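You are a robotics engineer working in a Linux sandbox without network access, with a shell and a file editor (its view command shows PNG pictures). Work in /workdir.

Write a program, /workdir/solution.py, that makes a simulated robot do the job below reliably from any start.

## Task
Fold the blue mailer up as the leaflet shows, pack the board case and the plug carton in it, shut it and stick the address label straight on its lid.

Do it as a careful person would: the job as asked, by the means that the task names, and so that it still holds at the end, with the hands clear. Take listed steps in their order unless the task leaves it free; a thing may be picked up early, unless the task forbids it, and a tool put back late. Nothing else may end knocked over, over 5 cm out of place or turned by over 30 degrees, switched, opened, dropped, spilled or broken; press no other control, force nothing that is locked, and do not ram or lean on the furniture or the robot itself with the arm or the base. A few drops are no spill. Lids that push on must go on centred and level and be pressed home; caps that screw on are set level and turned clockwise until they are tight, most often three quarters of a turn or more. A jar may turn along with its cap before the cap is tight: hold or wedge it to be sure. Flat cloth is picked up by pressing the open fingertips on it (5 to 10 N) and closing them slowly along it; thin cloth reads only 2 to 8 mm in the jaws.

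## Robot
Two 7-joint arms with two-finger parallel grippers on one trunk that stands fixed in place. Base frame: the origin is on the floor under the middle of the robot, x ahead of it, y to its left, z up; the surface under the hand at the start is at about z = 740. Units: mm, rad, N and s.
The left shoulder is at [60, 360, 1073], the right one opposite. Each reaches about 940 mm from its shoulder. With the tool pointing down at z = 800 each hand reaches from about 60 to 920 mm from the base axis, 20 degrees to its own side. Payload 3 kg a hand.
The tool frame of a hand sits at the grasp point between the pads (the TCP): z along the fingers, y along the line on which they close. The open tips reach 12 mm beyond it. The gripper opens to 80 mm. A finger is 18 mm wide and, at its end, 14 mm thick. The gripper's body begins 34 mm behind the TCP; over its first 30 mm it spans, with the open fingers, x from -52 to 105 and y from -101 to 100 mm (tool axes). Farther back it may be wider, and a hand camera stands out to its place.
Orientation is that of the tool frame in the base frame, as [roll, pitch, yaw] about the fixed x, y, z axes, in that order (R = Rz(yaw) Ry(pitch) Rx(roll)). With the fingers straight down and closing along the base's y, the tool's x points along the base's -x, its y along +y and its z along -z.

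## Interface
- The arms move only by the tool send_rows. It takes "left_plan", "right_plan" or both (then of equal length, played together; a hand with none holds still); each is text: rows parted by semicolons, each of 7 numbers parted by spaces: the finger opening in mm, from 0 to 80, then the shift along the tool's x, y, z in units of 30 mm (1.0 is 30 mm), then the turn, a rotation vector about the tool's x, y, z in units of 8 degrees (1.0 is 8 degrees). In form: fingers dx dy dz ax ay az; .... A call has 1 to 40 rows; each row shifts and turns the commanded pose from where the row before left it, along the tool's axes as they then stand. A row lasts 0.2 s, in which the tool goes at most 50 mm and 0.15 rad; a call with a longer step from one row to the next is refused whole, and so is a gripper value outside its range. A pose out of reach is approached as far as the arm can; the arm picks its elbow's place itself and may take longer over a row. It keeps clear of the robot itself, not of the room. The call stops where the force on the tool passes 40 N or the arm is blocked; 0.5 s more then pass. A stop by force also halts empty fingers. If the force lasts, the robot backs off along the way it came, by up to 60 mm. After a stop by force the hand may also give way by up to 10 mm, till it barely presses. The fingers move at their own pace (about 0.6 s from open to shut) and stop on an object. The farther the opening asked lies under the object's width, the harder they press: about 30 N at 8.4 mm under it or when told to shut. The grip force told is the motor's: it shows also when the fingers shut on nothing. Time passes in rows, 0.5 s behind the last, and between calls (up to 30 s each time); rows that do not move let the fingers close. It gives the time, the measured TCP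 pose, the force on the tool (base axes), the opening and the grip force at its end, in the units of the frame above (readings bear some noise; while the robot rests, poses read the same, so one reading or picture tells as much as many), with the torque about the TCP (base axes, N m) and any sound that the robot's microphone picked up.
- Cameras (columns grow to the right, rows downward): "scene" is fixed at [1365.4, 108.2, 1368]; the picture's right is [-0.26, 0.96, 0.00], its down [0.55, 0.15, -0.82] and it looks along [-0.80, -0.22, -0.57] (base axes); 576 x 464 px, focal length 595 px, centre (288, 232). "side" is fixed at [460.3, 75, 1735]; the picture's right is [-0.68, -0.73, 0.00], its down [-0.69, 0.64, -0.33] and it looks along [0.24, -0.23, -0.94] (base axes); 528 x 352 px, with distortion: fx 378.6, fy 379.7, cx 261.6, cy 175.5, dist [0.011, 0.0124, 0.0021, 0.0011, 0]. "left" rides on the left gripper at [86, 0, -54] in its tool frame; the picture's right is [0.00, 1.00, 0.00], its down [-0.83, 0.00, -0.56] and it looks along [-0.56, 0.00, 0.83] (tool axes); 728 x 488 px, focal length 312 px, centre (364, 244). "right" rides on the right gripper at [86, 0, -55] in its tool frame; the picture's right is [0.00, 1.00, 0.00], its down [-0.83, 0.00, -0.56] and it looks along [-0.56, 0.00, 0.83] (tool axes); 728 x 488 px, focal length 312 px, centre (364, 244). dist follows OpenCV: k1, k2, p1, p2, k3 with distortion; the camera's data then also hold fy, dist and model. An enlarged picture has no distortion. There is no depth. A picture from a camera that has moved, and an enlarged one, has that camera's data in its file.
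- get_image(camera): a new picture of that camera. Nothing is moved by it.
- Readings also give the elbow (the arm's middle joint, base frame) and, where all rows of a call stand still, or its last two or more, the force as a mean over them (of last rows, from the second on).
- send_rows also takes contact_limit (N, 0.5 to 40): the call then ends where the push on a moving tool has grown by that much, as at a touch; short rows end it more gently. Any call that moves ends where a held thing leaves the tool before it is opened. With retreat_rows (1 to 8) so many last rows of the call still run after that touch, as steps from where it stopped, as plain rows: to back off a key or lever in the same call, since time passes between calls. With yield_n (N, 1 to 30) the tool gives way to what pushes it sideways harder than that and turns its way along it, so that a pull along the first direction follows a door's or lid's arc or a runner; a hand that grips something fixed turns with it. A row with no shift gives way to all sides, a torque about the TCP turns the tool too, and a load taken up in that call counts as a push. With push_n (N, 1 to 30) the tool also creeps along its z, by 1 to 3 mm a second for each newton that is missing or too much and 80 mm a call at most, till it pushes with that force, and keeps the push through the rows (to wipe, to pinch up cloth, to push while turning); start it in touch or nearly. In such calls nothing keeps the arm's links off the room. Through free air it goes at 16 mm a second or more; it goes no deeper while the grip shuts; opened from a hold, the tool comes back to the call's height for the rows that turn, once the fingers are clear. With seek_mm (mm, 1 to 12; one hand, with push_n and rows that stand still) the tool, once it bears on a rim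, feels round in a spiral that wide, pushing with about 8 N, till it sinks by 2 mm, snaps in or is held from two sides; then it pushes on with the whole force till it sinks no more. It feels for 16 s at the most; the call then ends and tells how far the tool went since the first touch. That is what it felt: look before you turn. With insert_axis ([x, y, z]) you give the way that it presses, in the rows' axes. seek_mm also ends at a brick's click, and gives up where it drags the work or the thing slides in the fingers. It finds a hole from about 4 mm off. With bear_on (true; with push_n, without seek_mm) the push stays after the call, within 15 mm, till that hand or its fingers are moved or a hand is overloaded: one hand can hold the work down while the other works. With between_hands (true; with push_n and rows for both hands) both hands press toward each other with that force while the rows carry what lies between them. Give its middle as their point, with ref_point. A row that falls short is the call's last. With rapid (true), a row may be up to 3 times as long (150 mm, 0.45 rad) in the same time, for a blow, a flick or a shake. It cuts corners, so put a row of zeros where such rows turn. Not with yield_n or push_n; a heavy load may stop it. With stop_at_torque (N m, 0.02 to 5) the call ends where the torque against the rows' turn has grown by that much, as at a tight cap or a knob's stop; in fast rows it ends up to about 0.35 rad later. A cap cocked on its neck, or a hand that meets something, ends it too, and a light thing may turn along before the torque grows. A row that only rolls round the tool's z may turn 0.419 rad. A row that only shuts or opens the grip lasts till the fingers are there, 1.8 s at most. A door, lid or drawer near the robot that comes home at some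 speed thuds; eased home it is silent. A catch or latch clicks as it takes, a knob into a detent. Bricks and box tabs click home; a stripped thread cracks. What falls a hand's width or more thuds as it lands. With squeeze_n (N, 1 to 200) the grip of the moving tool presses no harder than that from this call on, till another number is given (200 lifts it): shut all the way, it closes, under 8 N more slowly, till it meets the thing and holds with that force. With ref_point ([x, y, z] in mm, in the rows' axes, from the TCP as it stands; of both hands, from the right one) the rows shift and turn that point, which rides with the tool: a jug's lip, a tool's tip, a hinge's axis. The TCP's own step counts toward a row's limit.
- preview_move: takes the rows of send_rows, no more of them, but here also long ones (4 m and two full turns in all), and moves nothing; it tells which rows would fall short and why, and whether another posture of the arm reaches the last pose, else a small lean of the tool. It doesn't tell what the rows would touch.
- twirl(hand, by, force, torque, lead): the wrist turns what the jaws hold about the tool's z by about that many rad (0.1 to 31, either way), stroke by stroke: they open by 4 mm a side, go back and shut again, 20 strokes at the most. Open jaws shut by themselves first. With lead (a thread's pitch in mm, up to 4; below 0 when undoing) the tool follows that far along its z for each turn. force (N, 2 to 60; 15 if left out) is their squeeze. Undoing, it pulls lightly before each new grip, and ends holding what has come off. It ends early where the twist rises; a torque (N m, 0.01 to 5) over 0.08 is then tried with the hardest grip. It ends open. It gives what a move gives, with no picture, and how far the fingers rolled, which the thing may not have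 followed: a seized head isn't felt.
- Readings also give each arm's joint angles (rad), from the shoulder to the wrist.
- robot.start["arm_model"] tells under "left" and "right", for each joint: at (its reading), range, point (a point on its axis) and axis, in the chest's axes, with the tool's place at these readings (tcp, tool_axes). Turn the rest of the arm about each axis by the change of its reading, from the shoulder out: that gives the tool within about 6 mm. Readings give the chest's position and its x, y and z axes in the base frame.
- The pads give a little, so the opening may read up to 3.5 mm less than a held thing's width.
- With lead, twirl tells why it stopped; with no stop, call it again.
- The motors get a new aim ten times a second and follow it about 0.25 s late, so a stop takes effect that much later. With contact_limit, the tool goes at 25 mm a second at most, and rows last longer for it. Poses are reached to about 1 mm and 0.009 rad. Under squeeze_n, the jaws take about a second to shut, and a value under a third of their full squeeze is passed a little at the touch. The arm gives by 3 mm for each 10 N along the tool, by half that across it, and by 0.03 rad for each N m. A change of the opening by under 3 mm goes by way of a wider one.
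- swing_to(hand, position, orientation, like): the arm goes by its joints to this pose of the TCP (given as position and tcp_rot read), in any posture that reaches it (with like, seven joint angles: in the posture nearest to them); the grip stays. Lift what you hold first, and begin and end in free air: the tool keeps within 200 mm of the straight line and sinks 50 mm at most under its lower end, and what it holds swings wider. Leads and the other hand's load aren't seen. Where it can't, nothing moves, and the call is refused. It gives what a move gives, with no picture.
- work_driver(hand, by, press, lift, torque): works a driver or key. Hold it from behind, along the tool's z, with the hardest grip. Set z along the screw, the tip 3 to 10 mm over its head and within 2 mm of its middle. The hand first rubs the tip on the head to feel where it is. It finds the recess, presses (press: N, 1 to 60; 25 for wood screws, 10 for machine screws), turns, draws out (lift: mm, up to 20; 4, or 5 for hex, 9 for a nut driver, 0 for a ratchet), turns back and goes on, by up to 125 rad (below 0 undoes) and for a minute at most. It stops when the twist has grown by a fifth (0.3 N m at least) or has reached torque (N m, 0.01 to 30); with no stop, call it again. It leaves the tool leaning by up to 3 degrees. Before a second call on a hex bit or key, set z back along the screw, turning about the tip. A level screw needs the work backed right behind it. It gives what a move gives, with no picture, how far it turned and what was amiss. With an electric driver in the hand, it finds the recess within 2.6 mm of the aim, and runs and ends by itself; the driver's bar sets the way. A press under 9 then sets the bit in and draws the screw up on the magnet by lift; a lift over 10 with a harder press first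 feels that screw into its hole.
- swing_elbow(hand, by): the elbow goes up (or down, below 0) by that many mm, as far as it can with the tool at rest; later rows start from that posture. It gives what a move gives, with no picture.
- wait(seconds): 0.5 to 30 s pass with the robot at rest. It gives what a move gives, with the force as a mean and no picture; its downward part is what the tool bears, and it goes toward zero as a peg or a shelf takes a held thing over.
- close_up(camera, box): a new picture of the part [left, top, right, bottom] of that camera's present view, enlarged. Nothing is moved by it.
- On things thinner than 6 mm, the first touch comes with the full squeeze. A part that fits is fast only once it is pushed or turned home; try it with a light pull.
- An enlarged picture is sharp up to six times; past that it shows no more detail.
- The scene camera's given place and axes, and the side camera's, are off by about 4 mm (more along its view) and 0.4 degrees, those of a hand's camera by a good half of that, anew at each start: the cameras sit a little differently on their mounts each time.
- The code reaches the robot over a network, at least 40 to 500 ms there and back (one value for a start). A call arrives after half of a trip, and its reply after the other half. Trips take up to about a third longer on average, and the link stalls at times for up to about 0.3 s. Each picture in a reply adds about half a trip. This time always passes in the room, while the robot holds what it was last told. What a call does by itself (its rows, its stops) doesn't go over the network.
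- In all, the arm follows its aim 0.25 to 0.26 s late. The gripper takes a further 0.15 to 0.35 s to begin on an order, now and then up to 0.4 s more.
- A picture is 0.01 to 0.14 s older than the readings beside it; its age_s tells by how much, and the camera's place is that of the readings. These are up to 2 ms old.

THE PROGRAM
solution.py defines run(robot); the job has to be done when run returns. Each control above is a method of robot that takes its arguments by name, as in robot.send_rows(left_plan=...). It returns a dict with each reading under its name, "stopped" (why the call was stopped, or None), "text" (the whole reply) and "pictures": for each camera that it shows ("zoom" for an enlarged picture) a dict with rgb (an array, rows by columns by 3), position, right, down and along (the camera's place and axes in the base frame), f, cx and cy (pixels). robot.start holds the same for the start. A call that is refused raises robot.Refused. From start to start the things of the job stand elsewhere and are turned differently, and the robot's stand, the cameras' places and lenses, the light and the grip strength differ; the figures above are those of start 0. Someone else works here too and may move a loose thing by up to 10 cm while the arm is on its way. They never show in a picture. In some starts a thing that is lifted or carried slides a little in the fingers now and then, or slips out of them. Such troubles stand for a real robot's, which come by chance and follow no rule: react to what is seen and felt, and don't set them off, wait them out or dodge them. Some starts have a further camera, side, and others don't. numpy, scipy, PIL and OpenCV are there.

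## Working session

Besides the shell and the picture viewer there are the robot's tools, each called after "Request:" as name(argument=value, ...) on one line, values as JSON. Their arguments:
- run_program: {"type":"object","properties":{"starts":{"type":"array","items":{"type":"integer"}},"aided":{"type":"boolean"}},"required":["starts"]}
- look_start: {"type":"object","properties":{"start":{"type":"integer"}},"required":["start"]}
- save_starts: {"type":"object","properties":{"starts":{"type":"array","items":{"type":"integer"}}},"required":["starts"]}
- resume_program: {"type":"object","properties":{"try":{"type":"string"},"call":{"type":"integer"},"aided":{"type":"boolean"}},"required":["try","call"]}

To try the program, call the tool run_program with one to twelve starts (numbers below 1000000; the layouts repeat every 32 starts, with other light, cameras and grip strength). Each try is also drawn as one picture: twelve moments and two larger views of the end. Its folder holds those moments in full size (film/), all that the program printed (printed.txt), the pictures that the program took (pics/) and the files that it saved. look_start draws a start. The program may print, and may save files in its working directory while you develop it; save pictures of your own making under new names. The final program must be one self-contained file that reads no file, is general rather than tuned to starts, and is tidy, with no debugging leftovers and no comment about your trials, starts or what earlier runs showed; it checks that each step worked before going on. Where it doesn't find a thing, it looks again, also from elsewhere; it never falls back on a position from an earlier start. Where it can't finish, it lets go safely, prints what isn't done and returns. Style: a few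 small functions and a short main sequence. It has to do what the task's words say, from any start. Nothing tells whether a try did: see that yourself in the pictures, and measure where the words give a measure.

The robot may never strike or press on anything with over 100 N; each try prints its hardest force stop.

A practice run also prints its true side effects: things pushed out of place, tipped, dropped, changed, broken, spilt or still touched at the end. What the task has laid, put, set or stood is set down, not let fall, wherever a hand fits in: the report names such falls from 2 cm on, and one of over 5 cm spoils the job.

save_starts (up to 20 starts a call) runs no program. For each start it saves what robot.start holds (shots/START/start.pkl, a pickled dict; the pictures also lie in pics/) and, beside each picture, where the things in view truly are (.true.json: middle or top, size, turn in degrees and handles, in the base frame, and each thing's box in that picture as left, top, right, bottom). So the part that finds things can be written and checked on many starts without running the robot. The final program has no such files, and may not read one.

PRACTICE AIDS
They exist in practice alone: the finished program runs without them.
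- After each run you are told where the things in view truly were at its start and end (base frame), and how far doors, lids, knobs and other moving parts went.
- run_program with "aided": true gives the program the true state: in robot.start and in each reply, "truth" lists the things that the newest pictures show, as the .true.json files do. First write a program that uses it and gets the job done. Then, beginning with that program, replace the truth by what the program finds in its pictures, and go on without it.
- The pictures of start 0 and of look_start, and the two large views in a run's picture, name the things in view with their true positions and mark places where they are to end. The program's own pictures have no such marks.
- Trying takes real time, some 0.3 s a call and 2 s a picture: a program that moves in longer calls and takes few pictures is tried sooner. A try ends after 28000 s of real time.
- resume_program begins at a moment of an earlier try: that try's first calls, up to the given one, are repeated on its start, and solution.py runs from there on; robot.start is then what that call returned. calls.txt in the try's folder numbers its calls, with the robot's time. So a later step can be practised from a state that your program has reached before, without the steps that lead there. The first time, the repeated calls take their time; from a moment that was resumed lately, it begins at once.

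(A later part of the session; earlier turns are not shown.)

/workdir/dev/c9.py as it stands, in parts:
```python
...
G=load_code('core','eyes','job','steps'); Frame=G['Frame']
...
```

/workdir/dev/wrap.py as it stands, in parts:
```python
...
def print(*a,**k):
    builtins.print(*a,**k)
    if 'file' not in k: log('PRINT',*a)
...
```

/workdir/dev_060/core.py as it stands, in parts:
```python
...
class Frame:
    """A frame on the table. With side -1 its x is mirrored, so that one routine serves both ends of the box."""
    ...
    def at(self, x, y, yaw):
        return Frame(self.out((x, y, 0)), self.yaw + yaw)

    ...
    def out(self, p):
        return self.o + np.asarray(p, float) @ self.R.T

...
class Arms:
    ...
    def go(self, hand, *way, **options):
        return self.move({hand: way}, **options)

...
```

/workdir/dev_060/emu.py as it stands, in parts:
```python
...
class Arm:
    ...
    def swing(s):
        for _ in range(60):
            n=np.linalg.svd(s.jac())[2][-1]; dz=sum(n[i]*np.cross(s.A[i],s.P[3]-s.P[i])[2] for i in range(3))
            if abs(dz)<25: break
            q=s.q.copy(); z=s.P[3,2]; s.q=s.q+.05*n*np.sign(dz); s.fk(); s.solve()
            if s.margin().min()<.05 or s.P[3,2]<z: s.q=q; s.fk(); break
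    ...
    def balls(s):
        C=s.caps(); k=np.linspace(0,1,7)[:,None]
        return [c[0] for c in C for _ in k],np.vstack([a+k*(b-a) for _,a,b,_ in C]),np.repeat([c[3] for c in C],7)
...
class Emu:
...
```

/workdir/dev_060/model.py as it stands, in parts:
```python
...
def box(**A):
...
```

```bash
cd /workdir && cat dev/eyes.py
```

```text
# ---------------------------------------------------------------- the mailer's shape
# Box frame: origin under the middle of the floor, y toward the front wall. Outlines are those of the flat blank.

def mirror(half):
    return half + [(-x, y) for x, y in half[::-1]]


PANELS = {      # name: the panel it hangs on, a point of its crease, the crease's direction, outline
    'floor': (None, (0, 0), (1, 0), mirror([(93.3, -56.3), (93.3, 56.3)])),
    'front': ('floor', (0, 56.3), (1, 0), mirror([(90, 56.3), (90, 114.5), (11, 114.5), (8, 107), (2, 104)])),
    'back': ('floor', (0, -56.3), (-1, 0), mirror([(89.6, -117), (89.6, -56.3)])),
    'lid': ('back', (0, -117), (-1, 0), mirror([(81.6, -226), (81.6, -117)])),
    'flap': ('lid', (0, -226), (-1, 0), mirror([(56, -276.4), (67, -273.7), (74.2, -265), (76.8, -253), (76.8, -226)]))}
for s in (1, -1):
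    for name, parent, x, outline in (
            ('front ear', 'front', 90, [(90, 59), (141, 59), (141, 97.4), (116, 110.4), (90, 112)]),
            ('back ear', 'back', 90, [(90, -113), (116, -111.4), (141.3, -98.2), (141.3, -60), (90, -60)]),
            ('wing', 'lid', 82, [(82, -217.8), (131, -199.8), (131, -164), (119.5, -144.7), (103.5, -127.2), (88, -118.6), (82, -118)]),
            ('side', 'floor', 93.3, [(93.3, -57.5), (152.4, -57.5), (152.4, 57.5), (93.3, 57.5)]),
            ('rim', ('side', s), 152.4, [(152.4, -53.4), (158.5, -53.4), (158.5, 53.4), (152.4, 53.4)]),
            ('lining', ('rim', s), 158.5, [(158.5, -53.4), (214.5, -50.5), (214.5, 50.5), (158.5, 53.4)])):
        PANELS[name, s] = (parent, (s * x, 0), (0, -s), [(s * x, y) for x, y in outline[::s]])
CARD = 3.0
CAMERA_DOUBT = {'scene': vec(5, 5, 9, .4, .4, .4), 'left': vec(3, 3, 3, .3, .3, .3), 'right': vec(3, 3, 3, .3, .3, .3)}


def trace(outline):
    """Points along a counterclockwise outline, each with its direction."""
    points, tangents = [], []
    for a, b in zip(outline, np.roll(outline, -1, 0)):
        n = int(np.linalg.norm(b - a) / 5) + 1
        points += [(*(a + (b - a) * (k + .5) / n), CARD / 2) for k in range(n)]
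        tangents += [(*(b - a) / np.linalg.norm(b - a), 0)] * n
    return np.array(points), np.array(tangents)


TRACES = {name: trace(np.array(panel[3], float)) for name, panel in PANELS.items()}
CUTS = np.cumsum([len(points) for points, _ in TRACES.values()])[:-1]


def outlines(shape):
    """Points on all panels' outlines, with tangents and face normals, for the given place and crease angles."""
    placed, parts = {None: (rot('z', shape['yaw']), vec(shape['x'], shape['y'], TABLE))}, []
    for name, (parent, point, axis, _) in PANELS.items():
        turn, point = cv2.Rodrigues(np.radians(shape.get(name, 0)) * vec(*axis, 0))[0], vec(*point, CARD / 2)
        R, t = placed[parent]
        R, t = placed[name] = R @ turn, t + R @ (point - turn @ point)
        points, tangents = TRACES[name]
        parts.append((points @ R.T + t, tangents @ R.T, np.tile(R[:, 2], (len(points), 1))))
    return [np.vstack(column) for column in zip(*parts)]


# ---------------------------------------------------------------- pictures

class View:
    """A picture with its camera; fix corrects the camera's place (mm) and axes (degrees)."""

    def __init__(self, camera, picture, fix=np.zeros(6)):
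        self.camera, self.picture = camera, picture
        self.rgb = picture['rgb'].astype(np.float32)
        self.correct(fix)
        r, g, b = cv2.split(cv2.GaussianBlur(self.rgb, (0, 0), .8))
        self.tint = b - r
        self.blue = ((b > 1.45 * r + 8) & (b > 1.05 * g + 4)).astype(np.float32)
        self.small = self.blue[2::5, 2::5] > 0

    def correct(self, fix):
        axes = np.array([self.picture[k] for k in ('right', 'down', 'along')], float)
        self.origin = self.picture['position'] + fix[:3] @ axes
        self.axes = cv2.Rodrigues(np.radians(fix[3:]))[0] @ axes

    def project(self, points):
        q = (points - self.origin) @ self.axes.T
        return self.picture['f'] * q[..., :2] / np.maximum(q[..., 2:], 2) + (self.picture['cx'] - .5, self.picture['cy'] - .5)

    def shows(self, uv):
        return ((uv >= 0) & (uv <= np.array(self.blue.shape[::-1]) - 1)).all(-1)

    def faces(self, points, normals):
        """The outlines moved to the card's faces that are turned to the camera."""
        return points + CARD / 2 * normals * np.sign(((self.origin - points) * normals).sum(1, keepdims=True))

    def silhouette(self, points, scale=1):
        mask = np.zeros(self.blue[scale // 2::scale, scale // 2::scale].shape, np.uint8)
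        uv = np.clip((self.project(points) - scale // 2) / scale, -9000, 9000)
        for polygon in np.split(np.int32(16 * uv), CUTS):
            cv2.fillPoly(mask, [polygon], 1, shift=4)
        return mask

    def edges(self, shape, reach):
        """Looks across the expected silhouette, up to reach mm, for the place where blue ends.
        Gives the points tried, and for those found their numbers, image points, normals and tolerances."""
        points, tangents, normals = outlines(shape)
        points = self.faces(points, normals)
        uv = self.project(points)
        along = self.project(points + tangents) - uv
        out = along[:, ::-1] * (1, -1) / (np.linalg.norm(along, axis=1, keepdims=True) + 1e-9)
        out *= np.sign((out * (self.project(points + np.cross(tangents, normals)) - uv)).sum(1, keepdims=True))
        depth = (points - self.origin) @ self.axes[2]
        scale = self.picture['f'] / np.maximum(depth, 30)
        mask = self.silhouette(points).astype(np.float32)
        i = np.flatnonzero((depth > 30) & self.shows(uv - 5 * out) & self.shows(uv + 5 * out) & (pick(mask, uv - 3 * out) > .5)
                           & (pick(mask, uv + 2 * out) + pick(mask, uv + (2 + scale[:, None] * 1.5) * out) < .5))
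        if not len(i):
            return 0, i, uv[i], out[i], scale[i]
        offsets = np.linspace(-1, 1, 41) * (reach * scale[i, None] + 2)

        def across(image, shift):
            return pick(image, uv[i, None] + (offsets + shift)[..., None] * out[i, None])
        drop = (across(self.tint, -.7) - across(self.tint, .7)) * (across(self.blue, -3) > .6) * (across(self.blue, 2.5) < .4)
        best = np.argmax(drop * np.hanning(61)[10:51], 1)
        rows, near = np.arange(len(i)), np.abs(offsets - offsets[np.arange(len(i)), best, None]) < 1.5
        shift = (offsets * drop * near).sum(1) / ((drop * near).sum(1) + 1e-9)
        found = drop[rows, best] > 3
        return len(i), i[found], (uv[i] + shift[:, None] * out[i])[found], out[i][found], np.hypot(.4, .4 * scale[i])[found]


def pick(image, uv):
    grid = np.float32(uv).reshape(len(uv), -1, 2)
    return cv2.remap(image, grid, None, cv2.INTER_LINEAR).reshape(uv.shape[:-1] + image.shape[2:])


def mismatch(views, shape):
    """How badly the shape's silhouette covers the blue. Blue that is missing counts less: an arm may hide it."""
    points, cost = outlines(shape)[0], 0
    for view in views:
        drawn = view.silhouette(points, 5) > 0
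        cost += ((view.small & ~drawn).sum() + .4 * (drawn & ~view.small).sum()) / max(view.small.sum(), 400)
    return cost


def descend(cost, start, steps, scales=(4, 2, 1, .5, .25)):
    """Changes one value at a time, in ever smaller steps, while the cost falls."""
    best, lowest = start, cost(start)
    for scale in scales:
        for _ in range(8):
            before = lowest
            for key, sign in itertools.product(steps, (1, -1)):
                trial = {**best, key: best[key] + sign * scale * steps[key]}
                if (c := cost(trial)) < lowest:
                    best, lowest = trial, c
            if lowest == before:
                break
    return best


def rough_fit(views, shape, doubt):
    return descend(lambda s: mismatch(views, s) + .004 * sum(abs(s[k] - shape[k]) / doubt[k] for k in doubt), shape, doubt)


def fine_fit(views, shape, doubt, fixes=None, reaches=(8, 4, 2)):
    """Fits the shape, and with fixes also the cameras, to the blue's edges. Gives it and the share of edges that agree."""
    keys, cameras = list(doubt), list(fixes or ())
    spread = np.concatenate([[doubt[k] for k in keys]] + [CAMERA_DOUBT[c] for c in cameras])

    def unpack(z):
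        z = z * spread
        for camera, fix in zip(cameras, z[len(keys):].reshape(-1, 6)):
            fixes[camera] = fix
            for view in views:
                if view.camera == camera:
                    view.correct(fix)
        return {**shape, **{k: shape[k] + dz for k, dz in zip(keys, z)}}

    def errors(z):
        points, _, normals = outlines(unpack(z))
        return np.concatenate([((view.project(view.faces(points[i], normals[i])) - uv) * out).sum(1) / tolerance
                               for view, (_, i, uv, out, tolerance) in zip(views, found)])
    z = np.zeros(len(spread))
    for reach in reaches:
        found = [view.edges(unpack(z), reach) for view in views]
        z = least_squares(lambda z: np.r_[errors(z), 3 * z], z, loss='cauchy', f_scale=reach / 2, max_nfev=8).x
    return unpack(z), (np.abs(errors(z)) < 2.5).sum() / max(sum(f[0] for f in found), 150)


def from_above(view, image, middle, half, grain):
    """An image of the view, redrawn on the level plane through middle; also gives each pixel's place."""
    x, y = np.meshgrid(*[np.arange(-half, half + 1, grain)] * 2)
    places = middle + np.dstack([x, y, 0 * x])
    return pick(image, view.project(places)), places


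def flat_guesses(views):
    """Places for the flat blank, all round the middle of the largest patch of blue."""
    blue, places = max((from_above(v, v.blue, vec(550, 0, TABLE), 700, 5) for v in views), key=lambda found: found[0].sum())
    _, _, stats, middles = cv2.connectedComponentsWithStats(cv2.blur(blue, (3, 3)).round().astype(np.uint8))
    if len(stats) < 2:
        return []
    u, v = middles[1 + stats[1:, 4].argmax()].astype(int)
    return [dict(x=places[v, u, 0] - 48 * sin(a), y=places[v, u, 1] + 48 * cos(a), yaw=a) for a in range(-180, 180, 8)]


def table_edge(views, label):
    """The table's edge that the label points to, as a frame abreast of the label. The table is redder than the floor."""
    def step(angle, distances):
        frame, total = Frame(label.o, label.yaw + angle), 0
        line = np.dstack(np.meshgrid(np.arange(-60, 600, 8.), distances, 0)[:3])
        for view, warmth in zip(views, warmths):
            inner, outer = (view.project(frame.out(line + (0, d, 0))) for d in (-7, 7))
            clear = view.shows(inner) & view.shows(outer) & (pick(view.blue, inner) + pick(view.blue, outer) == 0)
            total += (np.clip(pick(warmth, inner) - pick(warmth, outer), -.02, .02) * clear).sum(1)
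        return cv2.blur(total, (1, 5)).max(), angle, distances[cv2.blur(total, (1, 5)).argmax()]
    warmths = [(c[..., 0] - c[..., 1]) / (c.sum(2) + 30) for c in (cv2.blur(v.rgb, (3, 3)) for v in views)]
    _, angle, distance = max(step(a, np.arange(150, 450, 2.)) for a in range(-40, 41))
    return Frame(Frame(label.o, label.yaw + angle).out((0, distance, 0)), label.yaw + angle)


# ---------------------------------------------------------------- the printed things

WOOD, BLUE, BLACK, WHITE, GREY = (135, 125, 100), (45, 80, 130), (38, 40, 42), (205, 205, 185), (150, 150, 135)
PRINTS = {      # name: height of its top, and its patches from the lowest up as half width, y from, y to, colour
    'board case': (17, [(38, -27, 27, BLACK), (29.7, -17, 17, (180, 165, 40)), (21, -14, 0, GREY)]),
    'plug carton': (16, [(31.5, -19.7, 19.7, WHITE), (31.5, 8, 19.7, (55, 130, 65))]),
    'address label': (0, [(33, -42, 42, WHITE), (23, 12, 28, (110, 110, 100))])}
FEEDER = 75.0
CONTRAST = np.float32([[.33, .33, .33], [2, -2, 0], [.5, .5, -1]])      # brightness, red to green, yellow to blue


def paint(name, points, ground):
    """The colours that the thing shows at points of its own frame. The label's barcode end overhangs its dark feeder."""
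    colours = np.full(points.shape, ground, np.float32)
    for half, low, high, colour in [(60, -100, 18, BLACK)] * (name == 'address label' and ground == WOOD) + PRINTS[name][1]:
        colours[(np.abs(points[..., 0]) <= half) & (points[..., 1] >= low) & (points[..., 1] <= high)] = colour
    return cv2.transform(colours, CONTRAST)


def match(view, name, middle, within, ground):
    """The best place for the thing's print in a view, on the level plane through middle; gives likeness and frame."""
    half, _, high, _ = PRINTS[name][1][0]
    size = 4 * int(max(half, high) / 4 + 3)
    detail = view.picture['f'] / np.linalg.norm(middle - view.origin)
    image = cv2.transform(cv2.GaussianBlur(view.rgb, (0, 0), detail), CONTRAST)
    picture, places = from_above(view, image, middle, within + size, 4)
    square, guesses = from_above(view, image, np.zeros(3), size, 4)[1], []
    for yaw in range(-180, 180, 15):
        scores = cv2.matchTemplate(picture, paint(name, square @ rot('z', yaw), ground), cv2.TM_CCOEFF_NORMED)
        _, score, _, (u, v) = cv2.minMaxLoc(scores)
        guesses.append((score, yaw, *places[v + size // 4, u + size // 4, :2]))
    points = np.dstack(np.meshgrid(np.arange(-half - 6, half + 6.1, .5), np.arange(-high - 6, high + 6.1, .5), 0))
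    colours, points = cv2.GaussianBlur(paint(name, points, ground), (0, 0), 2.5)[::3, ::3].copy(), points[::3, ::3].copy()

    def likeness(s):
        seen = pick(image, view.project(Frame((s['x'], s['y'], middle[2]), s['yaw']).out(points)))
        return cv2.matchTemplate(seen, colours, cv2.TM_CCOEFF_NORMED)[0, 0]
    fits = [descend(lambda s: -likeness(s), dict(x=x, y=y, yaw=yaw), dict(x=.7, y=.7, yaw=1)) for _, yaw, x, y in sorted(guesses)[-2:]]
    best = max(fits, key=likeness)
    return likeness(best), Frame((best['x'], best['y'], TABLE), best['yaw'])


class Eyes:
    """The three cameras, and what is known of the mailer's place and crease angles."""

    def __init__(self, robot):
        self.robot, self.shape = robot, {}
        self.table = self.label = None
        self.fixes = {camera: np.zeros(6) for camera in CAMERA_DOUBT}

    def look(self):
        return [View(c, self.robot.get_image(camera=c)['pictures'][c], fix) for c, fix in self.fixes.items()]

    def find_blank(self, views):
        """Finds the flat blank, and sets the cameras right by its outline."""
        guesses, doubt = flat_guesses(views), dict(x=8, y=8, yaw=3)
        if not guesses:
            return False
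        guess = rough_fit(views, min(guesses, key=lambda s: mismatch(views, s)), doubt)
        shape, agreement = fine_fit(views, guess, doubt, self.fixes, (14, 8, 4, 2))
        self.shape = {**dict.fromkeys(PANELS, 0.), **shape}
        return agreement > .7

    def find_mailer(self, views, expected):
        """Finds the mailer where it is expected, else anywhere near. The creases named may have any angle."""
        shape = {**self.shape, **expected}
        doubt = {'front': 3, 'back': 3, 'lid': 2, 'flap': 3, **dict.fromkeys(expected, 10), 'x': 5, 'y': 5, 'yaw': 2}
        fits = [fine_fit(views, rough_fit(views, shape, doubt), doubt)]
        if fits[0][1] < .6:
            shifts = itertools.product(range(-120, 121, 20), range(-120, 121, 20), (-20, 0, 20))
            moved = min(({**shape, 'x': shape['x'] + x, 'y': shape['y'] + y, 'yaw': shape['yaw'] + a} for x, y, a in shifts),
                        key=lambda s: mismatch(views, s))
            fits.append(fine_fit(views, rough_fit(views, moved, doubt), doubt))
        best, agreement = max(fits, key=lambda fit: fit[1])
        self.shape = best if agreement > .4 else shape
        return agreement > .4

    def box(self, side=1):
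        return Frame((self.shape['x'], self.shape['y'], TABLE), self.shape['yaw'], side)

    def find(self, views, name, near, within, ground=WOOD):
        """The frame of a printed thing that lies at the height of near, or None."""
        likeness, frame = max((match(v, name, near + PRINTS[name][0] * UP, within, ground) for v in views), key=lambda m: m[0])
        return frame if likeness > .72 else None
```

```bash
cd /workdir && cat dev/emu.py dev/c9.py dev/wrap.py; cat dev/c8.py dev/c11.py dev/em
```

```text
"""Kinematic stand-in for the robot: follows rows exactly, notes reach, joint margins and clearances."""
import sys,collections; sys.path.insert(0,'/workdir/dev')
from clear import *
from scipy.spatial.distance import cdist
RANGE=np.array([[-2.86,2.86],[-1.73,1.73],[-2.86,2.86],[0.105,3.04],[-2.86,2.86],[-0.576,3.124],[-3.648,2.077]])
CH=vec(0,0,1073.2)
def rod(v): return cv2.Rodrigues(v)[0]
def rv(R): return Rotation.from_matrix(R).as_rotvec()
class Arm:
    def __init__(s,m,q):
        s.ax,s.pt,s.at,s.tcp,s.Rt=np.array(m['axis'],float),np.array(m['point'],float),np.array(m['at'],float),vec(*m['tcp']),np.array(m['tool_axes'],float).T
        s.ax/=np.linalg.norm(s.ax,axis=1,keepdims=True); s.Rt=Rotation.from_matrix(s.Rt).as_matrix()
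        s.q=np.array(q,float); s.fk(); s.cp,s.cR,s.g=s.p.copy(),s.R.copy(),80.
    def fk(s):
        R=np.eye(3); t=np.zeros(3); P=[];A=[]
        for a,p,d in zip(s.ax,s.pt,s.q-s.at):
            P.append(R@p+t+CH); A.append(R@a); Q=rod(a*d); t=t+R@(p-Q@p); R=R@Q
        s.P,s.A,s.R,s.p=np.array(P),np.array(A),R@s.Rt,R@s.tcp+t+CH
    def aside(s):
        c=np.cross(s.P[4]-s.P[0],UP); return (s.P[3]-s.P[0])@c/np.linalg.norm(c)
    def err(s):
        E=s.cR@s.R.T; return np.r_[(s.cp-s.p)/300,cv2.Rodrigues(E)[0].ravel()]
    def jac(s): return np.vstack([np.cross(s.A,s.p-s.P).T/300,s.A.T])
    def solve(s,n=12):
        for _ in range(n):
            e=s.err()
            if np.linalg.norm(e)<1e-3: break
            J=s.jac(); dq=J.T@np.linalg.solve(J@J.T+4e-4*np.eye(6),e)
            hit=(s.q+dq<RANGE[:,0])|(s.q+dq>RANGE[:,1])
            if hit.any(): J=J*~hit; dq=J.T@np.linalg.solve(J@J.T+4e-4*np.eye(6),e)
            s.q=np.clip(s.q+dq/max(1,abs(dq).max()/.3),*RANGE.T); s.fk()
        return np.linalg.norm(s.err())*300
    def swing(s):
        for _ in range(60):
            n=np.linalg.svd(s.jac())[2][-1]; dz=sum(n[i]*np.cross(s.A[i],s.P[3]-s.P[i])[2] for i in range(3))
            if abs(dz)<25: break
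            q=s.q.copy(); z=s.P[3,2]; s.q=s.q+.05*n*np.sign(dz); s.fk(); s.solve()
            if s.margin().min()<.05 or s.P[3,2]<z: s.q=q; s.fk(); break
    def margin(s): return np.minimum(s.q-RANGE[:,0],RANGE[:,1]-s.q)
    def caps(s):
        z=s.R[:,2]; tip=s.p+TIP*z; c=tip-222*z; W,E,a=s.P[4],s.P[3],s.A[5]*-np.sign(s.pt[0,1]); f=(E-W)/np.linalg.norm(E-W); x,y=s.R[:,0],s.R[:,1]
        f5=s.A[4]*np.sign(s.A[4]@f)
        return [('wrist',W-5*a,W+80*a,54),('l6',c+20*z,c-40*z,48),('fore',W+90*a,W+70*a+180*f5,38),('fore2',W+200*f5,E,58),('elbow',E-60*s.A[3],E+60*s.A[3],60),('l7',c+60*z,c+35*z,44),
                ('palm',tip-66*z-82*y,tip-66*z+82*y,20),('palm',tip-92*z-82*y,tip-92*z+82*y,20),('cam',tip-76*z-36*x,tip-76*z+90*x,18),
                ('fing',tip-9*z+(7+s.g/2)*y,tip-46*z+(10+s.g/2)*y,9),('fing',tip-9*z-(7+s.g/2)*y,tip-46*z-(10+s.g/2)*y,9)]
    def balls(s):
        C=s.caps(); k=np.linspace(0,1,7)[:,None]
        return [c[0] for c in C for _ in k],np.vstack([a+k*(b-a) for _,a,b,_ in C]),np.repeat([c[3] for c in C],7)
def between(A,B):
    n,P,r=A; m,Q,t=B; D=cdist(P,Q)-r[:,None]-t; i,j=np.unravel_index(D.argmin(),D.shape); return D[i,j],n[i],m[j]
def boxd(P,c,size,yaw):
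    q=np.abs((P-c)@rot('z',yaw))-np.array(size)/2
class Emu:
    class Refused(Exception): pass
    def __init__(s,n):
        d,s.T=load(n); s.arm={h:Arm(d['arm_model'][h],d[h+'_joint angles']) for h in HANDS}; s.t=0; s.calls=0
        s.notes=collections.defaultdict(dict); s.start={**d,**s.reply()}; s.card=None; s.times=collections.Counter()
        lab=s.T['address label']
        s.T.setdefault('label feeder',dict(centre=vec(*lab['centre'][:2],777)+rot('z',lab['yaw'])@vec(0,41,0),size=[120,118,75],yaw=lab['yaw']))
    def reply(s):
        r=dict(time=s.t,stopped=None,text='',heard=None)
        for h,a in s.arm.items():
            r.update({h+'_position':a.p,h+'_tcp_rot':Rotation.from_matrix(a.R).as_euler('xyz'),h+'_wrist_force':np.zeros(3),h+'_grip_width':a.g,h+'_elbow':a.P[3],h+'_joint angles':a.q.copy()})
        return r
    def where(s):
        f=sys._getframe(2); tags=[]
        while f and f.f_code.co_name!='run':
            if f.f_code.co_name not in('move','play','go','<lambda>','<listcomp>','<dictcomp>','send_rows','bear','press','raise_elbow','check','wait','<module>'): tags.append(f.f_code.co_name)
            f=f.f_back
        return '<'.join(tags[:2])
    def note(s,w,key,v,info=''):
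        if v<s.notes[w].get(key,(1e9,))[0]: s.notes[w][key]=(v,info)
    def check(s,w,moving):
        B={h:a.balls() for h,a in s.arm.items()}; d,i,j=between(B['left'],B['right']); s.note(w,'arms',d,f'{i}/{j}#{s.calls}')
        for h in moving:
            n,P,r=B[h]; a=s.arm[h]; m=a.margin(); s.note(w,'joint',m.min()*100,f'{h[0]}q{m.argmin()+1}#{s.calls}')
            def put(key,D): s.note(w,key,(D-r).min(),f'{h[0]}.{n[(D-r).argmin()]}#{s.calls}')
            for k in('label feeder','address label','board case','plug carton'):
                if t:=s.T.get(k): put(k.split()[1],boxd(P,vec(*t['centre']),t['size'],t['yaw']))
            put('table',P[:,2]-740+np.array([x=='fing' for x in n])*99)
            if L:=s.T.get('leaflet'):
                q=(P-vec(*L['centre'][:2],740))@rot('z',L['yaw']+180); wd,ht=L['size'][1:]; ln=np.hypot(wd,ht); u=q-vec(0,wd/2,0)
                along,off=u@vec(0,-wd,ht)/ln,u@vec(0,ht,wd)/ln
                put('leaflet',np.sqrt(np.maximum(abs(q[:,0])-210,0)**2+np.maximum(along-ln,0)**2+np.maximum(off,0)**2))
            if s.card is not None and (C:=s.card()) is not None:
                D=cdist(P,C).min(1); put('card',D+np.array([x in('fing','palm','cam') for x in n])*999); put('cardh',D+np.array([x not in('palm','cam') for x in n])*999)
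    def send_rows(s,**k):
        plans={h:np.array([[float(x) for x in r.split()] for r in k[h+'_plan'].split(';')]) for h in HANDS if h+'_plan' in k}; w=s.where(); s.calls+=1
        n=len(next(iter(plans.values())))
        for i in range(n):
            moving=[]
            for h,rows in plans.items():
                a,r=s.arm[h],rows[i]; a.g=r[0]
                assert np.linalg.norm(r[1:4])*30<=50.01 and np.linalg.norm(r[4:])*8<=8.6,(w,r)
                if abs(r[1:]).max()>1e-4:
                    a.cp=a.cp+a.cR@r[1:4]*30; a.cR=a.cR@rod(np.radians(r[4:]*8)); q=a.q.copy(); s.note(w,'reach',-a.solve(),f'{h[0]}#{s.calls}'); moving.append(h)
                    s.note(w,'jump',-abs(a.q-q).max()*100,f'{h[0]}q{abs(a.q-q).argmax()+1}#{s.calls}')
            if moving: s.check(w,moving)
        s.t+=.2*n+.85; s.times[w.split('<')[0]]+=.2*n+.85; return s.reply()
    def wait(s,seconds): s.t+=seconds; s.times['wait']+=seconds; return s.reply()
    def swing_elbow(s,hand,by):
        s.arm[hand].swing(); s.calls+=1; s.t+=1.5; s.times['elbow']+=1.5; s.check(s.where(),[hand]); return s.reply()

LIMIT=dict(arms=40,joint=12,reach=-2,jump=-45,feeder=12,label=10,case=8,carton=8,leaflet=12,table=5,card=15,cardh=6)
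def report(e,all=False,skip=()):
    out=[]
    for w,n in e.notes.items():
        bad=[f'{k}={v:.0f}({i})' for k,(v,i) in n.items() if (v<LIMIT[k] or (all and k in('arms','joint'))) and (w.split('<')[0],k) not in skip]
        if bad: out.append(w+': '+' '.join(bad))
    return out
def load_code(*files):
    G={}
    for f in files: exec(compile(open(f'/workdir/dev/{f}.py').read(),f,'exec'),G)
    G['Arms'].bear=lambda *a,**k:True; G['nudge']=lambda *a,**k:True
    return G
from emu import *
import model
from scipy.spatial import cKDTree
G=load_code('core','eyes','job','steps'); Frame=G['Frame']
NAMES={'F':'front','B':'back','L':'lid','T':'flap'}
for n,s in(('l',1),('r',-1)): NAMES.update({'ef'+n:('front ear',s),'eb'+n:('back ear',s),'w'+n:('wing',s),'O'+n:('side',s),'T'+n:('rim',s),'I'+n:('lining',s)})
EDGE={14:((314,131),45.5),21:((410,120),0),27:((276,305),45)}
def sim(n,upto=99,all=False):
    e=Emu(n); T=e.T; cache={}
    def fr(k): return Frame((*T[k]['centre'][:2],740),T[k]['yaw']%360-180)
    class Fake(G['Eyes']):
        def look(s): e.t+=2; return []
        def find_blank(s,v): f=fr('blue mailer'); s.shape={**dict.fromkeys(G['PANELS'],0.),'x':f.o[0],'y':f.o[1],'yaw':np.float64(f.yaw)}; return True
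        def find_mailer(s,v,ex): s.shape.update(ex); return True
        def find(s,v,name,near,within,ground=None):
            if ground==G['BLUE']: return Frame(near,s.shape['yaw'])
            return fr(name) if name in T else None
    def table_edge(v,label):
        if n in EDGE: return Frame((*EDGE[n][0],740),EDGE[n][1])
        F=fr('leaflet'); return Frame(F.out((F.into(label.o)[0],553,0)),F.yaw)
    G['table_edge']=table_edge
    if n in EDGE: E=table_edge(0,0); T['leaflet']=dict(centre=E.out((285,-553,133)),yaw=E.yaw+180,size=[420,192,266])
    a=G['Arms'](e); eyes=Fake(e); held=set()
    held={}
    def width(h):
        if a.aim[h][2]: held.pop(h,0); return a.aim[h][2]
        f=sys._getframe(2)
        if f.f_code.co_name in('pinch_front','pinch_side'): held[h]=3.5 if f.f_code.co_name[-1]=='t' else 10
        return held.get(h,0)
    a.width=width; g0=a.grips; a.grips=lambda h,t:t>30 or abs(width(h)-t)<2
    def card():
        if not eyes.shape or e.where().startswith(('raise_back','swing_lid','crease_flap','tuck_flap','press_lid','raise_front','lift_edge')): return None
        key=tuple(eyes.shape[v] for v in NAMES.values())
        if key not in cache: cache[key]=np.vstack(list(model.box(**dict(zip(NAMES,key))).values()))[::5]
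        if e.where().startswith('slide'):
            h=min(HANDS,key=lambda h:a.aim[h][0][2]); m=e.arm[h]
            if 'grip' not in cache: b=eyes.box(); cache['grip']=(b.out(cache[key])-m.p)@m.R
            return cache['grip']@m.R.T+m.p
        cache.pop('grip',0); return eyes.box().out(cache[key])
    e.card=card; orig={k:G[k] for k in('draw_nearer','take','lock_side','peel_label')}
    def draw(arms,hand,spot,end,*r):
        k=min(('board case','plug carton'),key=lambda k:np.linalg.norm(fr(k).o-spot) if k in T else 1e9); t=T.pop(k); orig['draw_nearer'](arms,hand,spot,end,*r); T[k]={**t,'centre':[*end[:2],748]}
    def take(arms,hand,item):
        T.pop(min(('board case','plug carton'),key=lambda k:np.linalg.norm(fr(k).o-item.o) if k in T else 1e9)); e.used.append(hand[0]); orig['take'](arms,hand,item)
    def lock(arms,hand): orig['lock_side'](arms,hand); arms.clicks=2
    def peel(arms,hand): T.pop('address label'); orig['peel_label'](arms,hand)
    G.update(draw_nearer=draw,take=take,lock_side=lock,peel_label=peel); e.used=[]; out=[]
    try:
        for name,step,*d in G['STEPS'][:upto]:
            e.notes.clear(); step(a,eyes,*d)
            out+=[f"  {step.__name__}{d[-1] if d else ''} "+r.replace('<'+step.__name__,'') for r in report(e,all,SKIP)]
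    except G['Trouble'] as t: out.append(f'  TROUBLE {step.__name__} {t}')
    finally: G.update(orig)
    print(f'== {n} t{e.t:.0f} calls {e.calls}',e.used,*out,sep='\n' if out else ' ',flush=True); return e
SKIP={(w,'card') for w in('fold_ears','raise_side')}|{('lay_label','arms')}|{(w,'arms') for w in('fold_ears','straddle','lock_side')}|{('raise_front','arms'),('raise_front','table'),('lift_edge','arms'),('raise_back','arms')}|{(w,'cardh') for w in('fold_ears','raise_side','straddle','lock_side','fold_wing','put_in','hold_wall_down')}
if __name__=='__main__':
    for n in sys.argv[1:]: e=n.isdigit() and sim(int(n))
    if len(sys.argv)==2: print({k:round(v) for k,v in e.times.items()})

import builtins, traceback
def print(*a,**k):
    builtins.print(*a,**k)
    if 'file' not in k: log('PRINT',*a)
def nm(k): return k if isinstance(k,str) else k[0].replace(' ear','E')+('+' if k[1]>0 else '-')
def instrument(spy):
    o0,o1,o2,o3,o4=Arms.__init__,Eyes.find_mailer,Eyes.find,Eyes.find_blank,fine_fit
    last={}
    def ff(*a,**k):
        r=o4(*a,**k); last.setdefault('q',[]).append(round(float(r[1]),2)); return r
    globals()['fine_fit']=ff
    def init(s,r): o0(s,r); spy.arms=s
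    def shape(s):
        t=TRUE.get('blue mailer'); h=s.shape; q=last.pop('q',0)
        if not h: return f'none q{q}'
        e=f" err({h['x']-t['centre'][0]:.0f},{h['y']-t['centre'][1]:.0f},{wrap(h['yaw']-t['yaw']-180):.1f})" if t else ''
        return f"({h['x']:.0f},{h['y']:.0f},{h['yaw']:.0f}){e} q{q} "+' '.join(f'{nm(k)}={v:.0f}' for k,v in h.items() if k not in('x','y','yaw') and v and k[0] not in('rim','lining'))+' || '+spy.truth(True)
    def fm(s,v,ex): t=time.process_time(); r=o1(s,v,ex); log(f'SEE mailer {r} cpu{time.process_time()-t:.0f}',shape(s)); return r
    def fb(s,v): t=time.process_time(); r=o3(s,v); log(f'SEE blank {r} cpu{time.process_time()-t:.0f}',shape(s)); return r
    def fi(s,v,name,near,within,ground=WOOD):
        t0=time.process_time(); ms=[match(w,name,near+PRINTS[name][0]*UP,within,ground) for w in v]; t=TRUE.get(name); f=max(ms,key=lambda m:m[0])[1]
        e=f" err({f.o[0]-t['centre'][0]:.0f},{f.o[1]-t['centre'][1]:.0f},{wrap(f.yaw-t['yaw'],180):.1f})" if t else ''
        log(f'SEE {name} cpu{time.process_time()-t0:.0f} ({f.o[0]:.0f},{f.o[1]:.0f},{f.yaw:.0f}){e}',[round(float(m[0]),2) for m in ms])
        om=globals()['match']; it=iter(ms); globals()['match']=lambda *a:next(it)
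        try: return o2(s,v,name,near,within,ground)
        finally: globals()['match']=om
    Arms.__init__,Eyes.find_mailer,Eyes.find,Eyes.find_blank=init,fm,fi,fb
    def wrapstep(i,f):
        def job(arms,eyes,*d):
            log(f'STEP {i} {f.__name__}{d} call {spy.n} t{arms.now["time"]:.0f}',f'table {eyes.table.o[:2]} {eyes.table.yaw:.0f}' if i==1 else '')
            fr=lambda f:f and (f.o,f.yaw,f.side)
            pickle.dump(dict(step=i,shape=eyes.shape,fixes=eyes.fixes,table=fr(eyes.table),label=fr(eyes.label),frame=fr(arms.frame),aim=arms.aim,off=arms.off),open(f'state{spy.n}.pkl','wb'))
            try: f(arms,eyes,*d)
            except (Trouble,spy.Refused): raise
            except Exception: log(traceback.format_exc()); raise
        return job
    globals()['STEPS']=tuple((n,wrapstep(i,f),*d) for i,(n,f,*d) in enumerate(STEPS))
real_run=run
def run(robot):
    spy=Spy(robot); instrument(spy); real_run(spy); snap_end(spy)
def snap_end(spy):
    spy.get_image(camera='scene'); log('END',spy.truth(True))
from clear import *
for s in range(32):
    d,T=load(s); L=T.get('leaflet'); 
    if not L: F=Frame((0,0,740),0); t='noleaf'
    else:
        F=Frame((*L['centre'][:2],740),L['yaw']%360-180); F=Frame(F.out((0,553,0)),F.yaw); t=f"{F.o[0]:.0f},{F.o[1]:.0f}/{F.yaw:.0f}"
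    f=lambda n:'%4.0f %4.0f /%4.0f'%(*F.into(T[n]['centre'])[:2],(T[n]['yaw']-F.yaw)%360-180)
    print(f'{s:2d} {t:12s} M',f('blue mailer'),' L',f('address label'),' C',f('board case'),' P',f('plug carton'),' sh',np.int32(F.into(SHOULDER['left'])[:2]),np.int32(F.into(SHOULDER['right'])[:2]))
from c9 import *
import model
C0=np.vstack(list(model.box(F=90,B=91,efl=90,efr=90,ebl=90,ebr=90,Ol=90,Or=90,Tl=90,Tr=90,Il=90,Ir=90).values()))[::5]
for (ox,oy),n in(((358,20),16),((420,120),0)):
  T=Frame((ox,oy,740),0)
  for bx in (115,):
    C=T.at(bx,-115,90).out(C0)
    for hand,ys in(('left',(-35,-60,-90,-120)),('right',(-200,-240,-280,-330))):
        print(oy,bx,hand)
        for y in ys:
            row=[]
            for x in (230,260,300,340,380,420):
                e=Emu(n); a=G['Arms'](e); a.frame=G['FLOOR']; it=T.at(x,y,0); r=G['radius'](hand,it.o)
                if r>790: row.append('   -    '); continue
                a.go(hand,G['above'](hand,it,105)); e.arm[hand].swing(); a.go(hand,G['above'](hand,it,6))
                nm,P,rr=e.arm[hand].balls(); D=cdist(P,C).min(1)-rr; row.append(f'{D.min():4.0f}{nm[D.argmin()][:2]} {r:.0f}')
            print(' ',y,*row)
#!/bin/bash
# em N... : emulate starts on two cores, one line each
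export OMP_NUM_THREADS=1 OPENBLAS_NUM_THREADS=1; cd /workdir/dev
printf '%s\n' "$@" | xargs -P2 -I{} sh -c 'python3 c9.py {} {}x 2>&1 > /tmp/em_{}.txt'
for n in "$@"; do cat /tmp/em_$n.txt | grep -v "turn_ears_in1 pinch_front<hold_front: card=-\?[0-9](l.wrist#[0-9]*)$" | cut -c1-130 | tr -d '\n' | sed 's/  */ /g; s/<[a-z_]*//g' | cut -c1-${W:-700}; done
```

```bash
cd /workdir && export OMP_NUM_THREADS=1 OPENBLAS_NUM_THREADS=1 && cd dev && python3 c8.py; cat dbg.py | head -80; nproc; cat ../lc ../sm ../lg
```

```text
 0 695,120/0    M  -76 -162 /   9  L -275 -332 /   8  C  215 -381 / -81  P  142 -262 /   3  sh [-635  240] [-635 -480]
 1 676,127/0    M -117 -121 /  -7  L -310 -320 /  -7  C  149 -366 /  89  P   40 -369 / -96  sh [-616  233] [-616 -487]
 2 645,120/0    M  -59 -153 /  19  L -293 -308 /  10  C  199 -367 /  49  P  204  -52 / -27  sh [-585  240] [-585 -480]
 3 652,121/0    M  -59 -127 / -15  L -274 -324 /  -5  C  181 -337 / 167  P  195 -106 / 104  sh [-592  239] [-592 -481]
 4 645,120/0    M  -16 -142 / -20  L -292 -260 /  -1  C  148 -352 / -52  P  165  -45 /-138  sh [-585  240] [-585 -480]
 5 645,120/0    M  -36 -142 /  19  L -279 -337 /  -1  C  193 -385 /  49  P  192 -209 /  69  sh [-585  240] [-585 -480]
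 6 645,120/0    M  -14 -146 / -22  L -296 -303 /   3  C  145 -344 / -67  P  198  -85 / 101  sh [-585  240] [-585 -480]
 7 657,68/0     M  -72 -142 /  -4  L -292 -314 /   4  C  156 -302 /  53  P  186  -54 /  23  sh [-597  292] [-597 -428]
 8 645,120/0    M  -26 -116 /   2  L -283 -291 /  14  C  165 -341 /  55  P  187 -227 / 132  sh [-585  240] [-585 -480]
 9 645,20/0     M  -27 -159 /  -7  L -294 -319 /  -2  C  182 -278 /-133  P  211  -67 / 110  sh [-585  340] [-585 -380]
10 687,122/1    M  -51 -134 /  -7  L -295 -340 /   1  C  137 -343 / -71  P  214 -251 /  20  sh [-623  248] [-635 -470]
11 645,120/0    M  -70 -136 /  12  L -280 -328 /  14  C  129 -363 /   4  P  146 -210 / 160  sh [-585  240] [-585 -480]
12 645,120/0    M  -58  -84 /  -3  L -285 -324 /   1  C  185 -370 / -65  P  154 -234 /-153  sh [-585  240] [-585 -480]
13 665,128/1    M  -45 -104 / -15  L -312 -317 /   7  C  147 -366 /-178  P  163  -56 / 113  sh [-601  242] [-613 -477]
14 noleaf       M  583  178 /  39  L  550 -103 /  35  C  877  153 / -76  P  848  287 / 148  sh [ 60 360] [  60 -360]
15 645,120/0    M  -29 -117 /  25  L -264 -294 / -18  C  196 -287 /  79  P  217 -177 /  94  sh [-585  240] [-585 -480]
16 627,28/1     M  -62 -167 /   3  L -274 -263 /  -4  C  201 -319 /-119  P  203  -72 / -35  sh [-561  341] [-574 -377]
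17 618,74/1     M  -27 -170 /  -8  L -274 -274 /   3  C  216 -326 /  12  P  182  -68 / -40  sh [-553  295] [-565 -424]
18 432,531/46   M  -61 -159 /   4  L -284 -269 /  -3  C  217 -258 /-178  P  219  -82 / -92  sh [-381  148] [-899 -351]
19 645,120/0    M  -40 -101 / -11  L -274 -315 /  10  C  205 -270 /  -8  P  191  -41 /   8  sh [-585  240] [-585 -480]
20 658,119/0    M  -30 -174 / -16  L -269 -281 / -22  C  173 -313 /   1  P  162  -70 / -24  sh [-598  241] [-598 -479]
21 noleaf       M  644   22 /   1  L  410 -192 /   3  C  871 -254 /  25  P  886  -96 /-152  sh [ 60 360] [  60 -360]
22 645,120/0    M  -43 -105 /  19  L -285 -329 /   6  C  206 -274 / 113  P  199 -157 / 119  sh [-585  240] [-585 -480]
23 662,122/0    M  -90 -102 /  12  L -304 -328 /   9  C  127 -319 /  38  P  174 -178 /   5  sh [-602  238] [-602 -482]
24 653,71/-1    M  -62 -167 /  17  L -239 -317 /  17  C  205 -323 / 118  P  189 -193 /-125  sh [-597  278] [-585 -441]
25 645,20/0     M  -49 -126 /  15  L -288 -266 /   4  C  169 -348 / 102  P  216  -88 / -69  sh [-585  340] [-585 -380]
26 645,120/0    M -105 -174 /  10  L -289 -317 /   5  C  183 -298 /   7  P  175  -58 /  23  sh [-585  240] [-585 -480]
27 noleaf       M  508  351 /  62  L  490   87 /  68  C  835  338 /  79  P  660  599 /  88  sh [ 60 360] [  60 -360]
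28 670,125/1    M  -75 -152 /  -9  L -306 -254 /   3  C  103 -325 / 120  P  140  -74 / -74  sh [-606  245] [-618 -474]
29 710,120/0    M -119 -117 / -12  L -352 -293 /  -6  C   95 -274 / -56  P   79  -53 /-116  sh [-650  240] [-650 -480]
30 645,120/0    M  -69 -183 /-109  L -244 -315 / -17  C  156 -359 /-123  P  196 -180 / -28  sh [-585  240] [-585 -480]
31 701,22/-1    M  -60 -122 /  18  L -283 -270 /   3  C  152 -342 / 132  P  212 -209 /-137  sh [-646  326] [-633 -393]

# ---------------------------------------------------------------- development only
import sys, time, pickle, json
np.set_printoptions(precision=1,suppress=True,linewidth=200)
LOG=open('log.txt','w')
def log(*a): print(*a,file=LOG,flush=True)
SHORT={'front wall':'F','back wall':'B','lid':'L','tuck flap':'T','left lid wing':'wl','right lid wing':'wr','left back ear':'ebl','right back ear':'ebr','left front ear':'efl','right front ear':'efr','left outer wall':'Ol','right outer wall':'Or','left wall top':'Tl','right wall top':'Tr','left inner wall':'Il','right inner wall':'Ir'}
TRUE={}; QLOG=[]; MAXCALLS=[1500]
RANGE=np.array([[-2.86,2.86],[-1.73,1.73],[-2.86,2.86],[0.105,3.04],[-2.86,2.86],[-0.576,3.124],[-3.648,2.077]])
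class Spy:
    def __init__(s,robot):
        s.robot=robot; s.start=robot.start; s.Refused=robot.Refused; s.n=0; s.arms=None; s.last={}; s.eat(robot.start)
    def eat(s,r):
        for t in r.get('truth') or []: TRUE[SHORT.get(t['name'].replace('blue mailer ',''),t['name'])]=t
    def truth(s,full=False):
        o=[]
        for n,t in sorted(TRUE.items()):
            if n in SHORT.values():
                v=f"{t['now']:.0f}".replace('-0','0')
                if (full and v!='0') or abs(float(v)-float(s.last.get(n,0)))>1: o.append(f'{n}={v}'); s.last[n]=v
            elif n in('blue mailer','board case','plug carton','address label'):
                v=f"{[int(x) for x in t['centre']]}/{(t['yaw']+360)%360-180:.0f}/{t['tilt']}".replace(' ','')
                if v!=s.last.get(n): o.append(n.split()[1][0].upper()+v); s.last[n]=v
        return ' '.join(o)
    def __getattr__(s,name):
        def call(**k):
            f=sys._getframe(1); tags=[]
            while f and f.f_code.co_name!='run' and len(tags)<9:
                if f.f_code.co_name not in('move','play','go','<lambda>','<listcomp>','<dictcomp>'): tags.append(f.f_code.co_name)
                f=f.f_back
            assert s.n<MAXCALLS[0],'too many calls'
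            r=getattr(s.robot,name)(**k); s.n+=1; s.eat(r); a=s.arms
            t=f"#{s.n} {'<'.join(tags[:2])} "
            if name=='send_rows' and a:
                a.now=r; t+=f"t{r['time']:.0f} "
                for h in HANDS:
                    if h+'_plan' in k: t+=f"{h[0].upper()}{a.tip(h)} g{a.width(h):.0f} f{a.force(h)} "
                    elif np.linalg.norm(a.force(h))>2.5: t+=f"f{h[0]}{np.round(a.force(h)).astype(int)} "
                for h in HANDS:
                    q=np.array(r[h+'_joint angles']); m=np.minimum(q-RANGE[:,0],RANGE[:,1]-q)
                    if h+'_plan' in k and (m.min()<.25 or abs(q[2])>.6 or q[1]<.1 or QLOG): t+=f"q{np.round(q,1)} "
                extra=[l for l in r['text'].split('\n') if not l.startswith(('time','left_','right_','chest','left joints','right joints')) and l!=r['stopped']]
                t=' '.join(t.split()).replace('[ ','[')+' '+s.truth()+' '+(r['stopped'] or '')+' '+' | '.join(extra)[:200]
            elif name=='swing_elbow': h=k['hand']; t+=f"elbow {h} t{r['time']:.0f} {np.round(a.now[h+'_joint angles'],1)} -> {np.round(r[h+'_joint angles'],1)} {r['stopped'] or ''}"
            else: t+=name+' '+str(k.get('camera',''))+' '+s.truth()
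            log(t); return r
        return call
def begin(robot):
    spy=Spy(robot); a=Arms(spy); spy.arms=a
    if 'blue mailer' not in TRUE: spy.get_image(camera='scene')
    if 'blue mailer' in TRUE: a.frame=true_frame()
    return a
def true_frame():
    t=TRUE['blue mailer']; return Frame((*t['centre'][:2],740),(t['yaw']+360)%360-180)
def ang(k): return TRUE[k]['now']
def snap(a,cam='scene',size=200,at=(0,0,40)):
    """enlarged picture around a point of the box frame"""
    if cam in HANDS: return a.robot.get_image(camera=cam)
    c=CAMS.get(cam) or a.robot.get_image(camera=cam)['pictures'][cam]; CAMS[cam]=c
    d=a.frame.out(at)-c['position']; z=d@c['along']; u=c['cx']+c['f']*(d@c['right'])/z; v=c['cy']+c['f']*(d@c['down'])/z; w=size*c['f']/z
    H,W=c['rgb'].shape[:2]
    return a.robot.close_up(camera=cam,box=[int(max(0,u-w)),int(max(0,v-.8*w)),int(min(W,u+w)),int(min(H,v+.8*w))])
CAMS={}
def sync(a):
    a.robot.get_image(camera='side'); a.robot.get_image(camera='scene'); a.frame=true_frame().mirrored(a.frame.side); log(a.robot.truth(True))

def peek(a,hand,p,size=25):
    """zoom of a hand camera on a box-frame point"""
    c=a.robot.get_image(camera=hand)['pictures'][hand]
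    d=a.frame.out(p)-c['position']; z=d@c['along']; u=c['cx']+c['f']*(d@c['right'])/z; v=c['cy']+c['f']*(d@c['down'])/z; w=size*c['f']/z
    return a.robot.close_up(camera=hand,box=[int(max(0,u-w)),int(max(0,v-.67*w)),int(min(728,u+w)),int(min(488,v+.67*w))])
1
#!/bin/bash
# lc START lo hi [width] : calls lo..hi, compact
d=$(ls -d /workdir/runs/${RUN:-*}_start$1 | tail -1)
awk -v lo=$2 -v hi=$3 '/^#/{n=substr($1,2)+0} n>=lo&&n<=hi' $d/log.txt | grep -v get_image | sed -E 's/the force on the tool changed by as much.*/touch/; s/stops so far.*//; s/hardest press.*//; s/<(job|fold_front|fold_back|shut_lid|stick_label|roll_side|turn_ears_in|pack|turn_wing_in)//; s/ C\[[^ ]*//g; s/\|\|.*//; s/([0-9])\.[0-9]?([] ])/\1\2/g; s/; the commanded pose.*//' | ( [ -z "$Q" ] && sed -E 's/ q\[[^]]*\]//g' || cat ) | tr -s ' ' | cut -c1-${4:-170}
#!/usr/bin/env python3
# sm RUN : max force per routine and start, remarks
import sys,re,glob,collections,numpy as np
ds=sorted(glob.glob(f'/workdir/runs/{sys.argv[1]}_start*'),key=lambda d:int(d.split('start')[-1])); tab=collections.OrderedDict(); rem=[]
for d in ds:
    n=d.split('start')[-1]; step=''
    for l in open(d+'/log.txt'):
        if l.startswith('STEP'): step=l.split()[1]
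        if l.startswith('PRINT Tr') or l.startswith('PRINT Not'): rem.append(f'{n}: {l[6:150].strip()}')
        if not l.startswith('#'): continue
        tag=l.split()[1].split('<'); w=tag[0] if tag[0] not in('bear','press','raise_elbow','nudge','stand') else tag[-1]
        fs=[np.linalg.norm([float(x) for x in m.split()]) for m in re.findall(r'f[lr]?\[([^\]]*)\]',l)]
        if fs: k=f'{step}.{w}'; tab.setdefault(k,{}); tab[k][n]=max(tab[k].get(n,0),max(fs))
        m=re.search(r'(out of reach|limit at|blocked|leans|lean|left the tool|thud|forearm|slid).{0,70}',l)
        if m: rem.append(f'{n}: {l.split()[0]} {w} {m.group(0)}')
lim=float(sys.argv[2]) if len(sys.argv)>2 else 12
print('  '.join(f"{k} {'/'.join(f'{v.get(d.split('start')[-1],0):.0f}' for d in ds)}" for k,v in tab.items() if max(v.values())>lim))
print('\n'.join(rem[:40]))
#!/bin/bash
# lg START [pattern] [width] [RUN]
d=$(ls -d /workdir/runs/${4:-*}_start$1 | tail -1)
grep -E "${2:-.}" $d/log.txt | sed 's/the force on the tool changed by as much.*/touch/; s/stops so far.*//; s/hardest press.*//; s/<job//' | cut -c1-${3:-200}
```

```bash
cd /workdir && export OMP_NUM_THREADS=1 OPENBLAS_NUM_THREADS=1 && cd dev && cat > c11.py <<'EOF'
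from c9 import *
import model
C0=np.vstack(list(model.box(F=90,B=91,efl=90,efr=90,ebl=90,ebr=90,Ol=90,Or=90,Tl=90,Tr=90,Il=90,Ir=90).values()))[::5]
for (ox,oy),n in(((358,20),16),((420,120),0)):
  T=Frame((ox,oy,740),0)
  for hand,place,ys in(('left',(145,-200,90),(-35,-70,-110,-150)),('left',(150,-230,70),(-35,-70,-110,-150)),('right',(115,-105,90),(-200,-240,-280,-330))):
        C=T.at(*place).out(C0)
        print(oy,place,hand)
        for y in ys:
            row=[]
            for x in (300,340,380,420):
                e=Emu(n); a=G['Arms'](e); a.frame=G['FLOOR']; it=T.at(x,y,0); r=G['radius'](hand,it.o)
                if r>790: row.append('   -      '); continue
                a.go(hand,G['above'](hand,it,105)); e.arm[hand].swing(); a.go(hand,G['above'](hand,it,6))
                nm,P,rr=e.arm[hand].balls(); D=cdist(P,C).min(1)-rr; row.append(f'{D.min():4.0f}{nm[D.argmin()][:2]} {r:.0f}')
            print(' ',y,*row)
EOF
time python3 c11.py
```

```text
20 (145, -200, 90) left
  -35   25ca 706   22wr 740   28wr 775    -      
  -70   -3ca 725   -9wr 758    -          -      
  -110  -15wr 748  -43wr 781    -          -      
  -150  -40wr 773    -          -          -      
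20 (150, -230, 70) left
  -35   24pa 706   62wr 740   49wr 775    -      
  -70   22pa 725   44wr 758    -          -      
  -110    2l7 748    9ca 781    -          -      
  -150  -14ca 773    -          -          -      
20 (115, -105, 90) right
  -200  -51wr 625  -16wr 663   24fo 701   50fo 740
  -240  -38wr 614  -11wr 653   29wr 692   56fo 732
  -280   -9wr 606    8wr 646   42wr 685   69fo 725
  -330   26wr 600   40wr 640   67wr 680   94fo 720
120 (145, -200, 90) left
  -35   13wr 715    0wr 752   15wr 789    -      
  -70   -8wr 729  -29wr 766    -          -      
  -110  -25wr 747  -48wr 783    -          -      
  -150  -44wr 767    -          -          -      
120 (150, -230, 70) left
  -35   24pa 715   47wr 752   36wr 789    -      
  -70   22pa 729   26wr 766    -          -      
  -110    2l7 747   -5wr 783    -          -      
  -150  -14ca 767    -          -          -      
120 (115, -105, 90) right
  -200  -48wr 717  -19wr 754    -          -      
  -240  -25wr 702  -10wr 740   21fo 778    -      
  -280    7wr 690   15wr 728   42fo 767    -      
  -330   33wr 677   41wr 716   64wr 755    -      
real	0m5.758s
user	0m4.356s
sys	0m0.416s
```

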